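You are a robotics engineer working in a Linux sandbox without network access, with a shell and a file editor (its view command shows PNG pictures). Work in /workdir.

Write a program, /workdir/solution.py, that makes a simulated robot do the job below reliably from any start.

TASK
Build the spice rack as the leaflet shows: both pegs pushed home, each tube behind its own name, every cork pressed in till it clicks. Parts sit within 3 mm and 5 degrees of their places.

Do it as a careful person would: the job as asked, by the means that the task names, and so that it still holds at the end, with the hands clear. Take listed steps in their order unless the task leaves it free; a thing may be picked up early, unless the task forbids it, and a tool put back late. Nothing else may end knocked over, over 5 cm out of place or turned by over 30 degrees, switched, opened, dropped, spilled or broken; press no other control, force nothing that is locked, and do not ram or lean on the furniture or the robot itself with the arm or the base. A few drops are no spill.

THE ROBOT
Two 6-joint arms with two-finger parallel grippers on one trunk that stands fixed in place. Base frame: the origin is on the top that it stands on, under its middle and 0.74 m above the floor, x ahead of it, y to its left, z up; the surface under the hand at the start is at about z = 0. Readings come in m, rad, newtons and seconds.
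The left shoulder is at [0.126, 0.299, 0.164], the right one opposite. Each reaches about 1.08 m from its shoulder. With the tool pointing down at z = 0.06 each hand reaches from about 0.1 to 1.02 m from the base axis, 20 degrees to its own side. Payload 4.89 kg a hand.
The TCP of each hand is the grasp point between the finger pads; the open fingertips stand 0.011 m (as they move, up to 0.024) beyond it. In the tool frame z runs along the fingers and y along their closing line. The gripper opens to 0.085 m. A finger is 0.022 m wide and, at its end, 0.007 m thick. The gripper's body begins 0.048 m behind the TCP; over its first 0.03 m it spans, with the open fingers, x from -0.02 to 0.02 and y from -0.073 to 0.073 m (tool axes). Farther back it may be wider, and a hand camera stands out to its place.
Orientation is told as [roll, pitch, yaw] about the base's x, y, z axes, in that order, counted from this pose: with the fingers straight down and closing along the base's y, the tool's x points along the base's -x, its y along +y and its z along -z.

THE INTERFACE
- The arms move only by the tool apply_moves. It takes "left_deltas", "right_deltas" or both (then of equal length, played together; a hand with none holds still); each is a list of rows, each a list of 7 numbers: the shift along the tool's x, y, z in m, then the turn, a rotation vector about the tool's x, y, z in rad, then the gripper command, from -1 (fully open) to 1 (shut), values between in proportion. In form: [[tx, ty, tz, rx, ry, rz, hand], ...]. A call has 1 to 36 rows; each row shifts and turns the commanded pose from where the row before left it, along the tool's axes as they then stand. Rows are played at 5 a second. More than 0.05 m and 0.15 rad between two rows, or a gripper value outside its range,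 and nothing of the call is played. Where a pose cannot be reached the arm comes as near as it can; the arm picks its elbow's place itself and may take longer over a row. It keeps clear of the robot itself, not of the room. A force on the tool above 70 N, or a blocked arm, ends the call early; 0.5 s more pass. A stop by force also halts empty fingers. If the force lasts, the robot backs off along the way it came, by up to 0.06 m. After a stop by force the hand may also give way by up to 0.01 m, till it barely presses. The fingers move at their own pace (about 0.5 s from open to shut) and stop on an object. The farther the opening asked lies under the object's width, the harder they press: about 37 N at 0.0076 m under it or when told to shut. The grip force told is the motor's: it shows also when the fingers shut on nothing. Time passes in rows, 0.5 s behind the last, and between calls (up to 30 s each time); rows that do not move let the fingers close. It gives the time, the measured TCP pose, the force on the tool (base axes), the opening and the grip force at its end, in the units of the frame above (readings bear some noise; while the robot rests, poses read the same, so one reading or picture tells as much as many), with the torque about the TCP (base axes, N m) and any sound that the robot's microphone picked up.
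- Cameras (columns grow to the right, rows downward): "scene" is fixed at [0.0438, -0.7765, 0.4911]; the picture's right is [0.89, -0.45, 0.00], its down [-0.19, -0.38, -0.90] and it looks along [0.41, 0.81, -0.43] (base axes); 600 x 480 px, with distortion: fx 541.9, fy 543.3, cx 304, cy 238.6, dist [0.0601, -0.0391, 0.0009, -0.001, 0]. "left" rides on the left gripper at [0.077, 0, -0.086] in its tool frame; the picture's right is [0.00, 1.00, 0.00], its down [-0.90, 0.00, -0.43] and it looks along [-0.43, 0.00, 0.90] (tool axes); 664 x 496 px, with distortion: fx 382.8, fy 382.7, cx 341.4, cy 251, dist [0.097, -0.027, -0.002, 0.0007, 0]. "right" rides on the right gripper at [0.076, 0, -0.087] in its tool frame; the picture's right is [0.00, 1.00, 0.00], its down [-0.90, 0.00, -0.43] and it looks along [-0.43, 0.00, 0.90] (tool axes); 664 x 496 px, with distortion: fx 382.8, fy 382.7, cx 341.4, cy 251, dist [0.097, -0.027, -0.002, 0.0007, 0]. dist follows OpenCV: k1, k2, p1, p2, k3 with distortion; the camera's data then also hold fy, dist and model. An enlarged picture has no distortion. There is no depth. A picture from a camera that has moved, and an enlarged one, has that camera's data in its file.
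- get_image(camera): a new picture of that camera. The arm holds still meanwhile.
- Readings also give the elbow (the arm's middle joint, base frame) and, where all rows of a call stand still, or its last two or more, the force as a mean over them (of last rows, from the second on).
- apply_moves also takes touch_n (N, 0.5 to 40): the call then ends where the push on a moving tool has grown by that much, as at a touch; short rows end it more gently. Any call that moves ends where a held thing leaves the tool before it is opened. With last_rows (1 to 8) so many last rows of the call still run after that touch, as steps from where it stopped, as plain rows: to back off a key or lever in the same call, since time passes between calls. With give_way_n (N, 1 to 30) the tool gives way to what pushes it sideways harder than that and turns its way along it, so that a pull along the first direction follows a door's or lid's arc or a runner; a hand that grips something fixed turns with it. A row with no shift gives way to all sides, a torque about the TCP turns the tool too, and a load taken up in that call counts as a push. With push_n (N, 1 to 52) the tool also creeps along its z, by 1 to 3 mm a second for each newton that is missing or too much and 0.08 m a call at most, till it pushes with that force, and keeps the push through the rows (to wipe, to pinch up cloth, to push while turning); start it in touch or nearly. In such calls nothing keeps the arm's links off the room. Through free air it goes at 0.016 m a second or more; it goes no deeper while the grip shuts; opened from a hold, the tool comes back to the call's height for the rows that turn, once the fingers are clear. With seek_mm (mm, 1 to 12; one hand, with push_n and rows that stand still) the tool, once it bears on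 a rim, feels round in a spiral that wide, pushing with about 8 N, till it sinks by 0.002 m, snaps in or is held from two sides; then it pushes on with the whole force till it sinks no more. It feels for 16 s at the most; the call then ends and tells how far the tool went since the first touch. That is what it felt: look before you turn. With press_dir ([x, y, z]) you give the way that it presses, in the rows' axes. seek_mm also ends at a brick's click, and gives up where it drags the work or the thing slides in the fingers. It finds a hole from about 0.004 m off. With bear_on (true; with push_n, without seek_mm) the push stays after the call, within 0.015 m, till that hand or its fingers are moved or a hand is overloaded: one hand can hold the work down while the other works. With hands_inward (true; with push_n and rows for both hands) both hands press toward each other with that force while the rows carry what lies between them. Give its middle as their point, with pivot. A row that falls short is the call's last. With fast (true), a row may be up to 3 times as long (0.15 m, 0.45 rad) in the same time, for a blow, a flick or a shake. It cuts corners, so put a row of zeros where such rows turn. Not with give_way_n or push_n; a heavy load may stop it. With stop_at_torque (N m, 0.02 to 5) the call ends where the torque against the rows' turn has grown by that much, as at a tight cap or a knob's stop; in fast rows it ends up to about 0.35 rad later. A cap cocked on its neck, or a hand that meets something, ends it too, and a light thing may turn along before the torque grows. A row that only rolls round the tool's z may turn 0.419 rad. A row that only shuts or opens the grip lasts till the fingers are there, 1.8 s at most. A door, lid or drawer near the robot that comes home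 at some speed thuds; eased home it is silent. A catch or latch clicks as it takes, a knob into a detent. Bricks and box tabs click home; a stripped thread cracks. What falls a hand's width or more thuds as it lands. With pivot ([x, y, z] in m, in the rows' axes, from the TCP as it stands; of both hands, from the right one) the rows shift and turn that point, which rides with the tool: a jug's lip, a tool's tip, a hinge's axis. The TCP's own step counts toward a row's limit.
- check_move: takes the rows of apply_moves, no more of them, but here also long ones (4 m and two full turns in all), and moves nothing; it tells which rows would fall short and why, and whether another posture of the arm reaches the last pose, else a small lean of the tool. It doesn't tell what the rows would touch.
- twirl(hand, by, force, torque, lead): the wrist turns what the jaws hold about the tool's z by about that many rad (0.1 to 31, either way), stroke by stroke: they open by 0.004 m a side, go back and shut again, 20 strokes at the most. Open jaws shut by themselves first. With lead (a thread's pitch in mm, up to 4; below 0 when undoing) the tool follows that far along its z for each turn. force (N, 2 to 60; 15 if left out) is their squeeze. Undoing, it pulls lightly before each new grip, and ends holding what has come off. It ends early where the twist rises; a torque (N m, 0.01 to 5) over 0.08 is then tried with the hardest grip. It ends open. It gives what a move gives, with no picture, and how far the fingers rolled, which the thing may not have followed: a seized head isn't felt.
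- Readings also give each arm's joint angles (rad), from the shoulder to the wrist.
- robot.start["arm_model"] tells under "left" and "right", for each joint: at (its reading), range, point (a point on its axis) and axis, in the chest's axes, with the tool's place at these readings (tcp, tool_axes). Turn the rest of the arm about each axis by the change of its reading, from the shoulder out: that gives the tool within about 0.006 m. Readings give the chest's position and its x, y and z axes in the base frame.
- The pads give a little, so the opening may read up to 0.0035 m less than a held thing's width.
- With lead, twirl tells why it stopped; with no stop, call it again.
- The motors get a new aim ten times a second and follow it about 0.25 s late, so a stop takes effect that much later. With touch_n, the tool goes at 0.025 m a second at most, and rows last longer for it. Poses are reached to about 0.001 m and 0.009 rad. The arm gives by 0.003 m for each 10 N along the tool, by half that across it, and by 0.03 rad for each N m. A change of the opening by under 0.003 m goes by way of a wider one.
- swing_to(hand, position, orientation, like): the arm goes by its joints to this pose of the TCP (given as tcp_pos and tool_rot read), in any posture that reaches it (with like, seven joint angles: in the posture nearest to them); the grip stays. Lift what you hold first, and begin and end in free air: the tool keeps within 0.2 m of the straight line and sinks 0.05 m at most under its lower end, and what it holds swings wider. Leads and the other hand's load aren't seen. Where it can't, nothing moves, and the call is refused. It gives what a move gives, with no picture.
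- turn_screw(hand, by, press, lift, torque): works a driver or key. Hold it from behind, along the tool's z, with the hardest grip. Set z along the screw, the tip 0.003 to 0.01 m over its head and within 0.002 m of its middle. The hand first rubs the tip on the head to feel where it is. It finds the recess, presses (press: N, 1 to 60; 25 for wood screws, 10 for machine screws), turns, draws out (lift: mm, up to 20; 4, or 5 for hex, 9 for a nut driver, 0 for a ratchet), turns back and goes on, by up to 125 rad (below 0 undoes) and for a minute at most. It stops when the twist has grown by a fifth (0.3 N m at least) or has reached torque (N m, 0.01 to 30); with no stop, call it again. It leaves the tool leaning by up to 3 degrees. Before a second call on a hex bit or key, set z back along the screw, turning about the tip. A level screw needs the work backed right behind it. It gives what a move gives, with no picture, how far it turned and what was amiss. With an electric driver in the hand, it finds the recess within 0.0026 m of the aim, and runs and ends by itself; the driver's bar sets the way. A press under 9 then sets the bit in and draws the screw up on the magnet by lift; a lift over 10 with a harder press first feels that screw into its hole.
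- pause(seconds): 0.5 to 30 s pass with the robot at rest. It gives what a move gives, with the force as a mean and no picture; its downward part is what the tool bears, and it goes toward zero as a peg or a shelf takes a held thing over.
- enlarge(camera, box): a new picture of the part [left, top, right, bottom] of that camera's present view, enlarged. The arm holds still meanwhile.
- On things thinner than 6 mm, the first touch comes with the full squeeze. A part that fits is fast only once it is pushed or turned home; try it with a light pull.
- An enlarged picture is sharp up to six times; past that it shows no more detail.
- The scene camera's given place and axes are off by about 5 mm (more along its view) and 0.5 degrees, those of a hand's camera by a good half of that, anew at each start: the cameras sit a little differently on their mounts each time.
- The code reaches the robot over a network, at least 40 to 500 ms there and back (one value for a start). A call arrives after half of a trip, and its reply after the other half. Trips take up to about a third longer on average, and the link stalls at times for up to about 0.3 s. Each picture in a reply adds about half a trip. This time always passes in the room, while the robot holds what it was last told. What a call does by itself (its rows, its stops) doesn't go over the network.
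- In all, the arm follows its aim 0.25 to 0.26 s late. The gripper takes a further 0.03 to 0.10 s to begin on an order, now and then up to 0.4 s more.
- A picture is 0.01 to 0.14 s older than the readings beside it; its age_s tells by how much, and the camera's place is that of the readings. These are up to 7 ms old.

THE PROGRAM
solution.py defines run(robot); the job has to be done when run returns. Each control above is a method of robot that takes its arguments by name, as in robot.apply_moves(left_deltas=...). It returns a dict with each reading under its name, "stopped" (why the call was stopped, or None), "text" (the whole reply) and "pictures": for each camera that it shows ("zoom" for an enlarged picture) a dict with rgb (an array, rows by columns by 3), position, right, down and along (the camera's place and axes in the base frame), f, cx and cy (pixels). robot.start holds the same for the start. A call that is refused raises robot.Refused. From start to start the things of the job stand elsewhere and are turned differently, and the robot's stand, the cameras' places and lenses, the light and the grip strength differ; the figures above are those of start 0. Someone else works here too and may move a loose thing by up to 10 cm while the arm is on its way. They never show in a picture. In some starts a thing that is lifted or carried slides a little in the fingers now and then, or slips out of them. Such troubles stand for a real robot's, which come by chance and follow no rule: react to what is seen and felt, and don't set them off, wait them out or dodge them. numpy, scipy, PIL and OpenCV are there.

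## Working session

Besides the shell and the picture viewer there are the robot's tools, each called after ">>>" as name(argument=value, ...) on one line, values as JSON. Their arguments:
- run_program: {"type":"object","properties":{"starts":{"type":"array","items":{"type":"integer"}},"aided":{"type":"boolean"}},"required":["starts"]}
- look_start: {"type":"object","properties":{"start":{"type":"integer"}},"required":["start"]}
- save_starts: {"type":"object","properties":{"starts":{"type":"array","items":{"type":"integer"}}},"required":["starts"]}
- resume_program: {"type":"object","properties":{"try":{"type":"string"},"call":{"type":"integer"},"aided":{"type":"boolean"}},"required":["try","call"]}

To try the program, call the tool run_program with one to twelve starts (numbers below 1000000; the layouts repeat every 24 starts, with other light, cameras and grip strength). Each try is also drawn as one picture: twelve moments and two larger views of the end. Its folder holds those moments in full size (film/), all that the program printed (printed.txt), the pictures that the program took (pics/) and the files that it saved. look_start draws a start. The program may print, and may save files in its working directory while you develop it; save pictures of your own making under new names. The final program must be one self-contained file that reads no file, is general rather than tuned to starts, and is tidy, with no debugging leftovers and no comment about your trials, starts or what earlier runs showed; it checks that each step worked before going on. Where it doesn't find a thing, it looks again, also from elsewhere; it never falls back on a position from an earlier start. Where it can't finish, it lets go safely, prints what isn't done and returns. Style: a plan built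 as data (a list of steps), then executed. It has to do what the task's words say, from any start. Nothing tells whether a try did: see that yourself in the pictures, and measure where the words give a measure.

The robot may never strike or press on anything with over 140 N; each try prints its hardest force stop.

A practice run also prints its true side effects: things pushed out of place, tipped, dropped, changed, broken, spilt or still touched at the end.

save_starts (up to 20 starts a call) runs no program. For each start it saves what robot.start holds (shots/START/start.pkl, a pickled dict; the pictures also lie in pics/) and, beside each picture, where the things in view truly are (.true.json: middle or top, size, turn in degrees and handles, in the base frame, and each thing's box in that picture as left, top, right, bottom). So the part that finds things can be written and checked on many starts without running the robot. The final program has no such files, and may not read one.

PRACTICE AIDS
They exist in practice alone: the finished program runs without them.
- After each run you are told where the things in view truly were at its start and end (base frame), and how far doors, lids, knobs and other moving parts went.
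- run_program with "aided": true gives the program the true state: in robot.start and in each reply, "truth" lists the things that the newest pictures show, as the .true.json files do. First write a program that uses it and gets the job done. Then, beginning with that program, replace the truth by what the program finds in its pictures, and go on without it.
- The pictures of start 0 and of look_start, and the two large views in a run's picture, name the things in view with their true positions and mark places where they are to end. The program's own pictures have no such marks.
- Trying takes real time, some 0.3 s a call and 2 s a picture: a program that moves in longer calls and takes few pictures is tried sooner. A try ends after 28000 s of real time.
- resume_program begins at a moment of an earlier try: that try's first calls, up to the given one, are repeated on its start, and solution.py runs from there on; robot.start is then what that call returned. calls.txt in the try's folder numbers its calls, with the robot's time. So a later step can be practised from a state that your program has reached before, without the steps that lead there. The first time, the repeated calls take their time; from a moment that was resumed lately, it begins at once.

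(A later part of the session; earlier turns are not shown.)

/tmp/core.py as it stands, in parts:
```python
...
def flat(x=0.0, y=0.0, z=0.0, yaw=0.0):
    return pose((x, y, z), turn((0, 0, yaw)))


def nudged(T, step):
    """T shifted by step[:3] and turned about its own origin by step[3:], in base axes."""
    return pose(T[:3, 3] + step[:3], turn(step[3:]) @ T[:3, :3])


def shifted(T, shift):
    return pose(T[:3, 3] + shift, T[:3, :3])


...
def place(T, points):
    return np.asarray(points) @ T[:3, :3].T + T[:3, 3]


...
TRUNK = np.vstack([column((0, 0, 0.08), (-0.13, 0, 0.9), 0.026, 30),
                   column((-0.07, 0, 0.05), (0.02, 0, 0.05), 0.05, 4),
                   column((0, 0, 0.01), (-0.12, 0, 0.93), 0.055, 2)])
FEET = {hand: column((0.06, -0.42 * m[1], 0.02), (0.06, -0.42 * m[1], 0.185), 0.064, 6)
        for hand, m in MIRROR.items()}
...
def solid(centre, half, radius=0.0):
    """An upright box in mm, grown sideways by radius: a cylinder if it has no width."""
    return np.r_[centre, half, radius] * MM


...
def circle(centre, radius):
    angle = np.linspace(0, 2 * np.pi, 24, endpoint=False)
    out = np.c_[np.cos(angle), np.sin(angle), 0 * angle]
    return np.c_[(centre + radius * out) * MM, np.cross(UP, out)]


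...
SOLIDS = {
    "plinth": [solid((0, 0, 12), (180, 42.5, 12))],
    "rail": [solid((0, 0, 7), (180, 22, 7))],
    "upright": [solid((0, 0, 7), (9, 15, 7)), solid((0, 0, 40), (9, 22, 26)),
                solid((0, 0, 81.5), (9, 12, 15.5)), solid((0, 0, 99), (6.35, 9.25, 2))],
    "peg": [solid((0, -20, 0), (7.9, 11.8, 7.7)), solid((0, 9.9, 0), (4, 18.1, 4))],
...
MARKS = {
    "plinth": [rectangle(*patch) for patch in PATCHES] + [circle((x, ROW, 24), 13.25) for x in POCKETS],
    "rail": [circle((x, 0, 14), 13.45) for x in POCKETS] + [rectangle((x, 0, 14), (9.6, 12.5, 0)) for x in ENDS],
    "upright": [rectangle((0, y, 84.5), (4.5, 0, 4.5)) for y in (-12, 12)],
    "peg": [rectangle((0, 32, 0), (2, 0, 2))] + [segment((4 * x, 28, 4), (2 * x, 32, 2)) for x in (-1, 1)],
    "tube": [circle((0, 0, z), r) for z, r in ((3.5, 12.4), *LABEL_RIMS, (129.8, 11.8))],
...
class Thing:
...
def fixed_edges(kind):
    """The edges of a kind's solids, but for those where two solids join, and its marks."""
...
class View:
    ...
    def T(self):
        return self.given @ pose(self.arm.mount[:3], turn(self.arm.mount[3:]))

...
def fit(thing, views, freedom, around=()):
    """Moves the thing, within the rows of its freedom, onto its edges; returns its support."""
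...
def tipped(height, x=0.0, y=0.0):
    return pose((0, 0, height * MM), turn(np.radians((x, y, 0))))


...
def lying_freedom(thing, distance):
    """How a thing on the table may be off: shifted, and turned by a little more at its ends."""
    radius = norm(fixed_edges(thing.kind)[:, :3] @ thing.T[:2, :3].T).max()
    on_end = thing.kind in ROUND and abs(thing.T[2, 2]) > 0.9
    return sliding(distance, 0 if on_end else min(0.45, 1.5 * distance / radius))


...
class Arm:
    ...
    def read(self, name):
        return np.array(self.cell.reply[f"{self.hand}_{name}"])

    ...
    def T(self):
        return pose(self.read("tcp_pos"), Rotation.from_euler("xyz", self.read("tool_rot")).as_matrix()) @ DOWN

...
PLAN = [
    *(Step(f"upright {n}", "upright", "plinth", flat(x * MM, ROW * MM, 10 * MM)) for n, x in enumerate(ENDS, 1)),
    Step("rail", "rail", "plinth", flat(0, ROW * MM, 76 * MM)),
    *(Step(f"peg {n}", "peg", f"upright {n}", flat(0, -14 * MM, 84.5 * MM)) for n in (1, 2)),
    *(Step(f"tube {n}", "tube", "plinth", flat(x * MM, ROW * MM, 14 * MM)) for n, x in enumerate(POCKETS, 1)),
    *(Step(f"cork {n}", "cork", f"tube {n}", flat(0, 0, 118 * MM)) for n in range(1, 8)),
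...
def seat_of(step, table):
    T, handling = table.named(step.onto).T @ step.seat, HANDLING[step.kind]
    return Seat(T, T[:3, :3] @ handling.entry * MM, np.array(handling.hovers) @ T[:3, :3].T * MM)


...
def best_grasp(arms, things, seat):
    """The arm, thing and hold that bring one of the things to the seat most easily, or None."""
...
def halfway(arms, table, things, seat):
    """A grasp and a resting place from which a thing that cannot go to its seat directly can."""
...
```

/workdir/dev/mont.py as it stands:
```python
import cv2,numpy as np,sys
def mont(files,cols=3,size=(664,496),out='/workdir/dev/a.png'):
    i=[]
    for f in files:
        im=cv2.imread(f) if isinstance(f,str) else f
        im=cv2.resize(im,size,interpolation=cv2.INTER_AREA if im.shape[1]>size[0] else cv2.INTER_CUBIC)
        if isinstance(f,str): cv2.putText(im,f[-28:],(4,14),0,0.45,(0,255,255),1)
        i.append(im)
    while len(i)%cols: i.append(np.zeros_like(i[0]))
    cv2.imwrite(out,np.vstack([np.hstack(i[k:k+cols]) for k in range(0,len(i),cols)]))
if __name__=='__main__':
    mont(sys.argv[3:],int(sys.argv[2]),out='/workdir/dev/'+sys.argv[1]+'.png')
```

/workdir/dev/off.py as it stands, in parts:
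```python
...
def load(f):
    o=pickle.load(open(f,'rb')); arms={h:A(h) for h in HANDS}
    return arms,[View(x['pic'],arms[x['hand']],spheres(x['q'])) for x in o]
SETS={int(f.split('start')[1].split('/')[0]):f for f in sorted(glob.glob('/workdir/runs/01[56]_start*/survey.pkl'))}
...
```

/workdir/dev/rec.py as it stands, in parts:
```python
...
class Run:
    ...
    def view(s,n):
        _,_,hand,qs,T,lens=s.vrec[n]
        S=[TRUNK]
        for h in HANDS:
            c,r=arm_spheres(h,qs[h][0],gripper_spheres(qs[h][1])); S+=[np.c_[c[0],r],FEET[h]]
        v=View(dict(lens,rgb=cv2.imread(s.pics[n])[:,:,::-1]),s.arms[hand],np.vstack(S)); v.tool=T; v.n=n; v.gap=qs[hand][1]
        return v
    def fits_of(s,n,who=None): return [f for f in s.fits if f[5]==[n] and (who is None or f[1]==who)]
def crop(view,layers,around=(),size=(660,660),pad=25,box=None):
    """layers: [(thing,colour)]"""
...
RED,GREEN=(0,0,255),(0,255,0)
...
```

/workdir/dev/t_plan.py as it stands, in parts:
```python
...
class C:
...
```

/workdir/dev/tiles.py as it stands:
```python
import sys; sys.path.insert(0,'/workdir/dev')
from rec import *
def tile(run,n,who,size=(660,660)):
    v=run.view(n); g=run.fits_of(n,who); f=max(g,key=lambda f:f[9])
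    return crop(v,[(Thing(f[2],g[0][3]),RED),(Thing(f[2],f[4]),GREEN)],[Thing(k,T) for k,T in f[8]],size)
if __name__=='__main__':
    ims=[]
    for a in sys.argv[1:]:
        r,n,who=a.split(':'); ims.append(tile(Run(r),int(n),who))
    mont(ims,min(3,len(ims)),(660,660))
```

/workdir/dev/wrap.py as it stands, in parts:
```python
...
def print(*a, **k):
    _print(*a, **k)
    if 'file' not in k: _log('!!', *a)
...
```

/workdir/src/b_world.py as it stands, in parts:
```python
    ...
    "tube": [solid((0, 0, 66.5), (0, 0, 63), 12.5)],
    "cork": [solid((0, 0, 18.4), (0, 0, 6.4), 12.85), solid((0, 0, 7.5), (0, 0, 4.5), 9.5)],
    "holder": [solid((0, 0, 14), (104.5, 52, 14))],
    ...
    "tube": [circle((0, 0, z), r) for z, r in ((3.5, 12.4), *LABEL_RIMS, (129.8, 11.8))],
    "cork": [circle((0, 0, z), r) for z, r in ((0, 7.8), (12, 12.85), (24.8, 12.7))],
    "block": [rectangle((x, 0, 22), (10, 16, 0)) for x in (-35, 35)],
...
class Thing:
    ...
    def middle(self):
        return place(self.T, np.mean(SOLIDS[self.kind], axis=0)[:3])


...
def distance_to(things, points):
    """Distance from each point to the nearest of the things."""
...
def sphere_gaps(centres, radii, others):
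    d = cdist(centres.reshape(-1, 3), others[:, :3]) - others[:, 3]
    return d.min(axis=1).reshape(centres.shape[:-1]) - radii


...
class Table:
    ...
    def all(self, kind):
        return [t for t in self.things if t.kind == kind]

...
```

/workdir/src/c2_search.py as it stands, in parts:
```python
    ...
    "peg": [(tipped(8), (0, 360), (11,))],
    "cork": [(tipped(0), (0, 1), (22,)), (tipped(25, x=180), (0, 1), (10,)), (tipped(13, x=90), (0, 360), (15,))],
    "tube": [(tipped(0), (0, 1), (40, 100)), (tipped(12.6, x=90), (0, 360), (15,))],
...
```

View /workdir/dev/a.png

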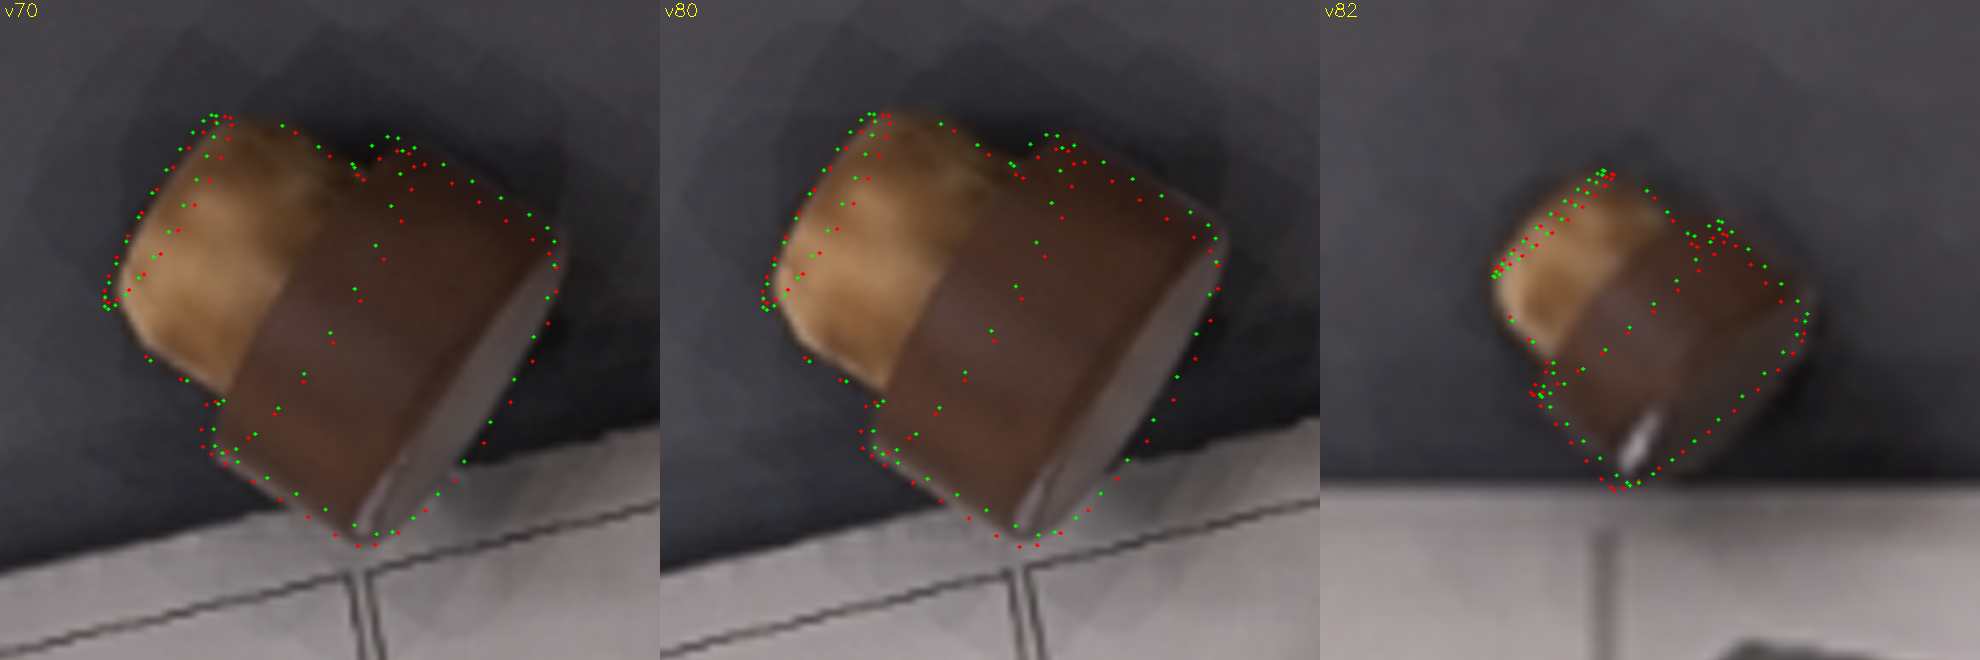

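```bash
cd /workdir && cat > /tmp/u2.py <<'E'
import sys; sys.path.insert(0,'/workdir/dev')
from rec import *
r=Run('024_start134'); V=[r.view(n) for n in (70,80,84,88)]; W=[r.view(n) for n in (81,82,83)]
for tilt in (90,80,75,72,70,68,65,60):
    a=np.radians(tilt); h=max(9.5*np.sin(a)-3*np.cos(a),12.85*np.sin(a)-12*np.cos(a))
    t=Thing('cork',flat(yaw=np.radians(129))@tipped(h,x=tilt)); t.T=shifted(t.T,((.521,.103,0)-t.middle)*[1,1,0])
    s=fit(t,V,lying_freedom(t,.003),[]); u=Thing('cork',t.T); print(tilt,round(h,1),round(s,2),round(fit(u,W,lying_freedom(u,.003),[]),2),t.middle*1e3,u.middle*1e3)
    if tilt==70: b=t
u=Thing('cork',b.T); print(fit(u,V+W,np.diag([.002,.002,.002,.1,.1,.1]),[]),u.middle*1e3,np.degrees(np.arccos(u.T[2,2])),u.T[2,3])
mont([crop(v,[(b,RED),(u,GREEN)],[],pad=15) for v in (V[0],W[0],W[2])],3,(500,500))
E
python3 /tmp/u2.py
```

```text
90 12.8 0.34 0.37 [520.3  103.27  12.85] [519.55 102.17  12.85]
80 10.6 0.52 0.46 [520.05 103.06  12.82] [519.52 102.62  12.82]
75 9.3 0.63 0.46 [519.91 102.78  12.66] [519.72 102.72  12.66]
72 8.5 0.58 0.5 [520.07 102.68  12.51] [520.42 103.53  12.51]
70 8.0 0.52 0.53 [520.47 102.99  12.4 ] [520.98 103.81  12.4 ]
68 7.7 0.57 0.54 [521.02 103.77  12.54] [520.96 103.84  12.54]
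65 7.3 0.62 0.57 [521.11 103.9   12.81] [521.   103.85  12.81]
60 6.7 0.54 0.53 [521.   104.02  13.2 ] [521.34 103.68  13.2 ]
0.518937602363851 [521.   103.23  10.77] 71.1215163290581 0.006583574820340247
```

View /workdir/dev/a.png

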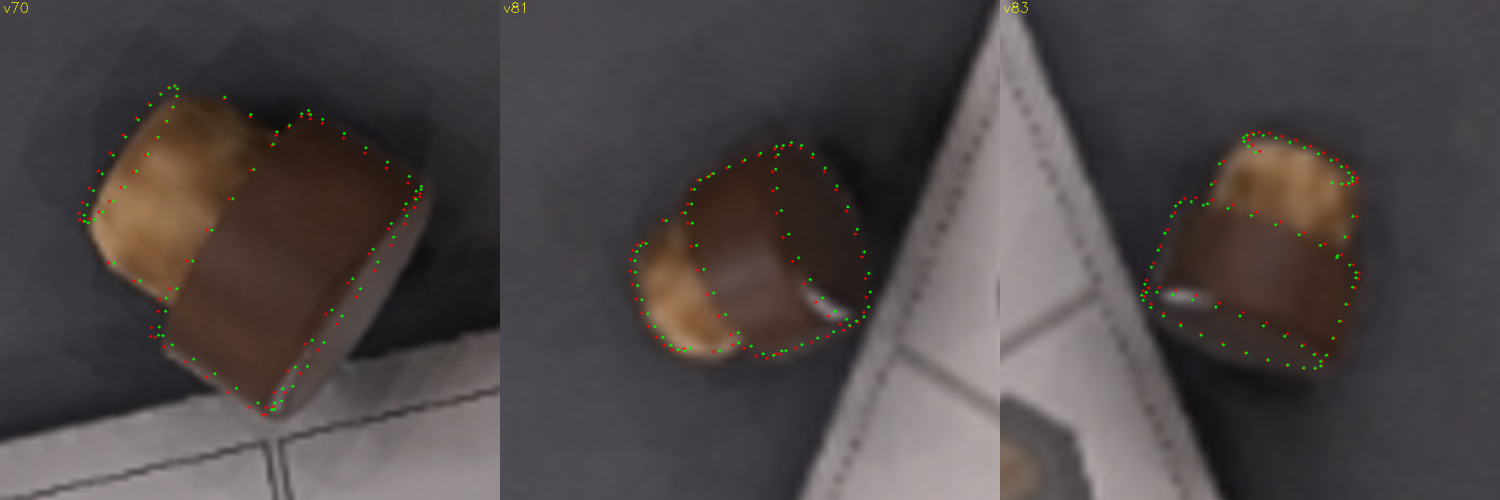

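```bash
cd /workdir && cat > /tmp/u3.py <<'E'
import sys; sys.path.insert(0,'/workdir/dev')
from rec import *
import rec
r=Run('024_start134'); V=[r.view(n) for n in (70,80,84)]; W=[r.view(n) for n in (81,82,83)]; W2=[r.view(n) for n in (67,68,69)]
ups=[(r.view(f[5][0]),f) for f in r.fits if f[2]=='cork' and f[1] in('pick','measure_hold') and f[9]>.55][:8]
def model(top,rt,rb,extra,zb=0):
    SOLIDS['cork']=[solid((0,0,(12+top)/2),(0,0,(top-12)/2),12.85),solid((0,0,7.5),(0,0,4.5),9.5)]+([solid((0,0,1.5+zb/2),(0,0,1.5-zb/2),rb+.2)] if extra else [])
    MARKS['cork']=[circle((0,0,z),q) for z,q in ((zb,rb),(12,12.85),(top,rt))]; fixed_edges.cache_clear()
def lying(tilt,views):
    a=np.radians(tilt); h=max(9.5*np.sin(a)-3*np.cos(a),12.85*np.sin(a)-12*np.cos(a))
    t=Thing('cork',flat(yaw=np.radians(129))@tipped(h,x=tilt)); t.T=shifted(t.T,((.521,.1035,0)-place(t.T,(0,0,.0128)))*[1,1,0])
    return round(fit(t,views,lying_freedom(t,.003),[]),2)
def up(views):
    t=Thing('cork',flat(.518,.103)); return round(fit(t,views,lying_freedom(t,.008),[]),2)
for p in ((24.8,12.7,7.8,0),(24.8,12.7,7.8,1),(25.4,12.6,7.8,1),(25.8,12.4,7.8,1),(25.4,12.6,8.2,1,.5),(25.4,12.6,8.6,1,1),(26,12.6,8.2,1,.5)):
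    model(*p)
    sc=[]
    for v,f in ups:
        t=Thing('cork',f[3]); sc.append(fit(t,[v],f[7],[Thing(k,T) for k,T in f[8]]))
    print(p,'close',[lying(t,V[:1]) for t in (64,67,70,73)],up(V[:1]),'far',[lying(t,W) for t in (64,67,70,73)],up(W),[lying(t,W2) for t in (64,70)],up(W2),np.round(sc,2))
E
python3 /tmp/u3.py; python3 - <<'E'
import json,glob
f=sorted(glob.glob('/workdir/shots/*/pics/*.true.json'))[0]; d=json.load(open(f)); d=d if isinstance(d,list) else d[list(d)[0]]
print([x for x in d if 'stopper' in str(x)][:1])
E
```

```text
(24.8, 12.7, 7.8, 0) close [0.55, 0.55, 0.47, 0.57] 0.43 far [0.54, 0.54, 0.53, 0.5] 0.59 [0.43, 0.43] 0.51 [0.69 0.59 0.6  0.6  0.59 0.71 0.77 0.63]
(24.8, 12.7, 7.8, 1) close [0.61, 0.62, 0.57, 0.55] 0.42 far [0.56, 0.59, 0.58, 0.57] 0.59 [0.47, 0.42] 0.51 [0.68 0.59 0.59 0.6  0.59 0.71 0.77 0.63]
(25.4, 12.6, 7.8, 1) close [0.53, 0.58, 0.58, 0.52] 0.43 far [0.58, 0.59, 0.58, 0.55] 0.59 [0.44, 0.4] 0.52 [0.68 0.58 0.58 0.58 0.57 0.72 0.76 0.64]
(25.8, 12.4, 7.8, 1) close [0.5, 0.56, 0.57, 0.53] 0.4 far [0.58, 0.59, 0.58, 0.54] 0.58 [0.42, 0.39] 0.51 [0.68 0.59 0.58 0.6  0.58 0.73 0.75 0.66]
(25.4, 12.6, 8.2, 1, 0.5) close [0.55, 0.58, 0.57, 0.55] 0.43 far [0.57, 0.6, 0.6, 0.57] 0.59 [0.46, 0.42] 0.52 [0.68 0.6  0.6  0.62 0.57 0.72 0.77 0.61]
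(25.4, 12.6, 8.6, 1, 1) close [0.58, 0.59, 0.55, 0.51] 0.43 far [0.56, 0.6, 0.6, 0.57] 0.59 [0.47, 0.37] 0.52 [0.69 0.59 0.59 0.62 0.57 0.71 0.77 0.59]
(26, 12.6, 8.2, 1, 0.5) close [0.47, 0.54, 0.57, 0.56] 0.4 far [0.57, 0.59, 0.59, 0.55] 0.59 [0.42, 0.31] 0.51 [0.7  0.59 0.59 0.59 0.58 0.72 0.76 0.59]Traceback (most recent call last):
  File "<stdin>", line 3, in <module>
TypeError: 'float' object is not iterable
```

```bash
cd /workdir && python3 - <<'E'
p='src/b_world.py'; s=open(p).read()
s=s.replace('''    "cork": [solid((0, 0, 18.4), (0, 0, 6.4), 12.85), solid((0, 0, 7.5), (0, 0, 4.5), 9.5)],''','''    "cork": [solid((0, 0, 18.5), (0, 0, 6.5), 12.85), solid((0, 0, 7.5), (0, 0, 4.5), 9.5),
             solid((0, 0, 1.5), (0, 0, 1.5), 8)],''')
s=s.replace("((0, 7.8), (12, 12.85), (24.8, 12.7))","((0, 7.8), (12, 12.85), (25, 12.7))")
s=s.replace('''        return place(self.T, np.mean(SOLIDS[self.kind], axis=0)[:3])''','''        points = fixed_edges(self.kind)[:, :3]
        return place(self.T, (points.min(axis=0) + points.max(axis=0)) / 2)''')
open(p,'w').write(s)
p='src/c2_search.py'; s=open(p).read()
s=s.replace('''    "cork": [(tipped(0), (0, 1), (22,)), (tipped(25, x=180), (0, 1), (10,)), (tipped(13, x=90), (0, 360), (15,))],''','''    "cork": [(tipped(0), (0, 1), (22,)), (tipped(25.5, x=180), (0, 1), (10,)),
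             (tipped(12.9, x=90), (0, 360), (15,)), (tipped(7.7, x=67), (0, 360), (15,))],''')
open(p,'w').write(s)
E
cat > dev/t_move.py <<'E'
exec(open('/workdir/dev/t_plan.py').read().split('def sim')[0])
rng=np.random.default_rng(int(sys.argv[1])); T_end=time.time()+float(sys.argv[2]); res=Counter()
while time.time()<T_end:
    s=rng.choice(list(SETS)); F=pickle.load(open(f'/tmp/found{s}.pkl','rb')); c=C(); tb=c.table; tb.things=[Thing(*t) for t in F['things']]; tb.low,tb.high=F['low'],F['high']
    tb.things[0].name='plinth'; k=rng.choice([0,1,2,3,4,3,4,12,14,16,18])
    for st in PLAN[:k]:
        L=[t for t in tb.all(st.kind) if not t.built]; t=L[rng.integers(len(L))]; t.T=seat_of(st,tb).T; t.built=True; t.name=st.name
    st=PLAN[k]; L=[t for t in tb.all(st.kind) if not t.built]; th=L[rng.integers(len(L))]; T0=th.T; seat=seat_of(st,tb)
    for _ in range(100):
        a=rng.uniform(0,6.28); th.T=nudged(T0,np.r_[rng.uniform(.04,.1)*np.array([np.cos(a),np.sin(a)]),0,0,0,rng.uniform(-.5,.5)])
        P=place(th.T,fixed_edges(th.kind)[:,:3]); gap=distance_to([t for t in tb.things if t is not th],P).min()
        if gap>.008 and (P[:,:2]>tb.low+.02).all() and (P[:,:2]<tb.high-.02).all() and sphere_gaps(P,0,np.vstack([TRUNK,FEET['right']])).min()>.02: break
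    else: continue
    t0=time.time(); g=best_grasp(c.arms,[th],seat); r='direct'
    if not g:
        try: halfway(c.arms,tb,[th],seat); r='staged'
        except Trouble: r='NONE'
    res[st.kind,r]+=1
    if r=='NONE': print(s,st.name,th.middle[:2],'gap %.0f'%(gap*1e3),min((t for t in tb.things if t is not th),key=lambda t:distance_to([t],P).min()).kind,'%.0fs'%(time.time()-t0),flush=True)
print(sorted(res.items()))
E
(python3 dev/t_move.py 1 400 > /tmp/s1.txt 2>&1 &) ; python3 dev/t_move.py 2 400 2>&1 | tail -30; sleep 30; tail -30 /tmp/s1.txt
```

```text
15 peg 1 [ 0.39 -0.05] gap 12 plinth 18s
22 upright 1 [ 0.63 -0.12] gap 19 leaflet 41s
15 peg 1 [0.4 0. ] gap 13 plinth 17s
15 peg 2 [ 0.53 -0.09] gap 9 leaflet 15s
15 peg 2 [ 0.42 -0.  ] gap 37 plinth 15s
20 peg 1 [ 0.57 -0.05] gap 9 leaflet 16s
35 upright 2 [ 0.63 -0.24] gap 29 leaflet 30s
35 rail [ 0.35 -0.08] gap 9 plinth 1s
22 upright 2 [ 0.67 -0.13] gap 52 leaflet 33s
4 rail [0.35 0.04] gap 9 plinth 1s
26 peg 2 [ 0.44 -0.22] gap 8 block 14s
15 peg 1 [0.4 0. ] gap 20 plinth 14s
21 peg 2 [0.38 0.21] gap 19 plinth 14s
20 upright 2 [ 0.63 -0.21] gap 19 leaflet 32s
20 upright 2 [ 0.64 -0.22] gap 28 leaflet 36s
[(('cork', 'direct'), 250), (('peg', 'NONE'), 8), (('peg', 'direct'), 268), (('rail', 'NONE'), 2), (('rail', 'direct'), 57), (('upright', 'NONE'), 5), (('upright', 'direct'), 135), (('upright', 'staged'), 2)]
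4 rail [0.35 0.02] gap 9 plinth 2s
15 peg 1 [ 0.4  -0.01] gap 24 plinth 18s
21 peg 2 [0.38 0.27] gap 11 holder 18s
22 upright 2 [ 0.67 -0.14] gap 61 leaflet 37s
15 peg 2 [0.36 0.28] gap 13 plinth 15s
15 peg 1 [ 0.4  -0.05] gap 33 plinth 15s
17 cork 7 [ 0.69 -0.3 ] gap 136 leaflet 285s
[(('cork', 'NONE'), 1), (('cork', 'direct'), 84), (('peg', 'NONE'), 4), (('peg', 'direct'), 80), (('peg', 'staged'), 1), (('rail', 'NONE'), 1), (('rail', 'direct'), 13), (('upright', 'NONE'), 1), (('upright', 'direct'), 38), (('upright', 'staged'), 2)]
```

```bash
cd /workdir && grep -B4 -A1 "slipped" runs/024_start121/log.txt runs/018_start*/log.txt | cut -d- -f2- | cut -c1-200; awk '/== cork 6/,/== cork 7/' runs/024_start121/log.txt | cut -c1-220
```

```text
   fit pick cork v[61] s=0.69 d=[ 0.4  0.5 -0.   0.   0.   0. ]
   call 369 t=635 left pick F=[-1.   0.   0.3] gap=0.0425
   call 371 t=638 left pick F=[0.6 0.5 0.3] gap=0.0268
   call 373 t=640 left travel F=[-1.3 -0.1 -0.2] gap=0.0 stopped in row 7 (left hand): the held thing left the tool; the commanded pose is now the measured one
runs/024_start121/log.txt:!! cork 1: the cork slipped out of the fingers
   fit take_stock leaflet v[62, 63, 64] s=0.86 d=[-0.1  2.2 -0.  -0.4  0.   1.8]
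== cork 6 call 488 t=814
   check 489 left hand would fall short: row 16, 17 (row 16: the arm would meet the robot's body; short by 0.02 m and 0.0 rad; another posture of the arm reaches the last pose)
   check 490 left hand would fall short: row 16, 17 (row 16: the arm would meet the robot's body; short by 0.02 m and 0.0 rad; another posture of the arm reaches the last pose)
   check 491 left hand would fall short: row 16, 17 (row 16: the arm would meet the robot's body; short by 0.02 m and 0.0 rad; another posture of the arm reaches the last pose)
   check 492 left hand would fall short: row 27, 28 (row 27: the arm would meet the robot's body; short by 0.029 m and 0.0 rad; another posture of the arm reaches the last pose)
   check 493 left hand would fall short: row 27, 28 (row 27: the arm would meet the robot's body; short by 0.029 m and 0.0 rad; another posture of the arm reaches the last pose)
   check 494 left hand would fall short: row 27, 28 (row 27: the arm would meet the robot's body; short by 0.029 m and 0.0 rad; another posture of the arm reaches the last pose)
pick cork  at [ 114.3 -319.4   12.9] right cost 5.3 lean 45 call 498
   fit pick cork v[80] s=0.68 d=[-1.   1.9 -1.   0.   0.   0. ]
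   call 501 t=840 right pick F=[ 0.  -0.2  0.9] gap=0.0423
   call 503 t=844 right pick F=[-0.3 -0.1  0.4] gap=0.0264
   fit measure_hold cork v[81] s=0.65 d=[-0.3  0.7  0.   0.1  8.   0.1]
   fit measure_hold cork v[81] s=0.73 d=[ 2.6  0.7 -3.  -0.2  9.5 -0.2]
   fit measure_hold cork v[81] s=0.66 d=[ 3.1  0.6 -3.   0.  56.5  0. ]
   fit measure_hold cork v[81] s=0.73 d=[ 8.2  0.7 -8.7  0.5  7.9  0.5]
   fit measure_hold cork v[81] s=0.57 d=[ 6.   0.8 -5.6 -0.  62.5  0. ]
   fit measure_hold cork v[81] s=0.62 d=[ 7.   1.8 -5.6 -0.1 -0.8 -0.1]
   fit measure_hold cork v[81] s=0.60 d=[ 9.7 -0.5 -8.7 -0.  -1.7  0. ]
   HOLD cork v81 [ 2.6  0.7 -3.  -0.2  9.5 -0.2]
   fit follow_rack rail v[81] s=0.73 d=[-0.8  1.4 -0.7  0.2  0.  -0.2]
   fit measure_seat tube v[81] s=0.82 d=[-0.9 -0.1 -0.9 -7.4  7.  -7.2]
   call 508 t=852 right lead_in F=[ 0.1  0.3 -0.3] gap=0.0264
   call 513 t=858 right lead_in F=[-0.2  0.8  0.4] gap=0.0264 heard: snap stopped in row 8 (right hand): the force on the tool changed by as much as was asked; the commanded pose now l
   short 4.0
   fit follow_rack rail v[82] s=0.80 d=[-0.2  0.  -0.1  0.3  0.  -0.3]
   fit stands_out cork v[82] s=0.63 d=[ 3.   1.6 -3.3  4.5  4.7  4.5]
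   fit stands_out cork v[82] s=0.64 d=[-1.7  1.6  1.2  6.   3.6  5.9]
   out 5.0
== cork 7 call 516 t=861
```

```bash
cd /workdir && ls runs/024_start121/film; cat > /tmp/u4.py <<'E'
import sys; sys.path.insert(0,'/workdir/dev')
from rec import *
from tiles import tile
r=Run('024_start121')
a=tile(r,81,'measure_hold'); f=r.fits_of(82,'stands_out')
v=r.view(82); b=crop(v,[(Thing('cork',f[0][3]),RED),(Thing('cork',f[1][4]),GREEN)],[Thing(k,T) for k,T in f[0][8]],pad=90)
v=r.view(87); c=crop(v,[(Thing('cork',f[0][3]),RED)],[Thing(k,T) for k,T in f[0][8]],pad=120)
mont([a,b,c],3,(660,660))
E
python3 /tmp/u4.py
```

```text
00_0s.png
01_40s.png
02_66s.png
03_129s.png
04_165s.png
05_232s.png
06_291s.png
07_407s.png
08_503s.png
09_694s.png
10_815s.png
11_945s.png
```

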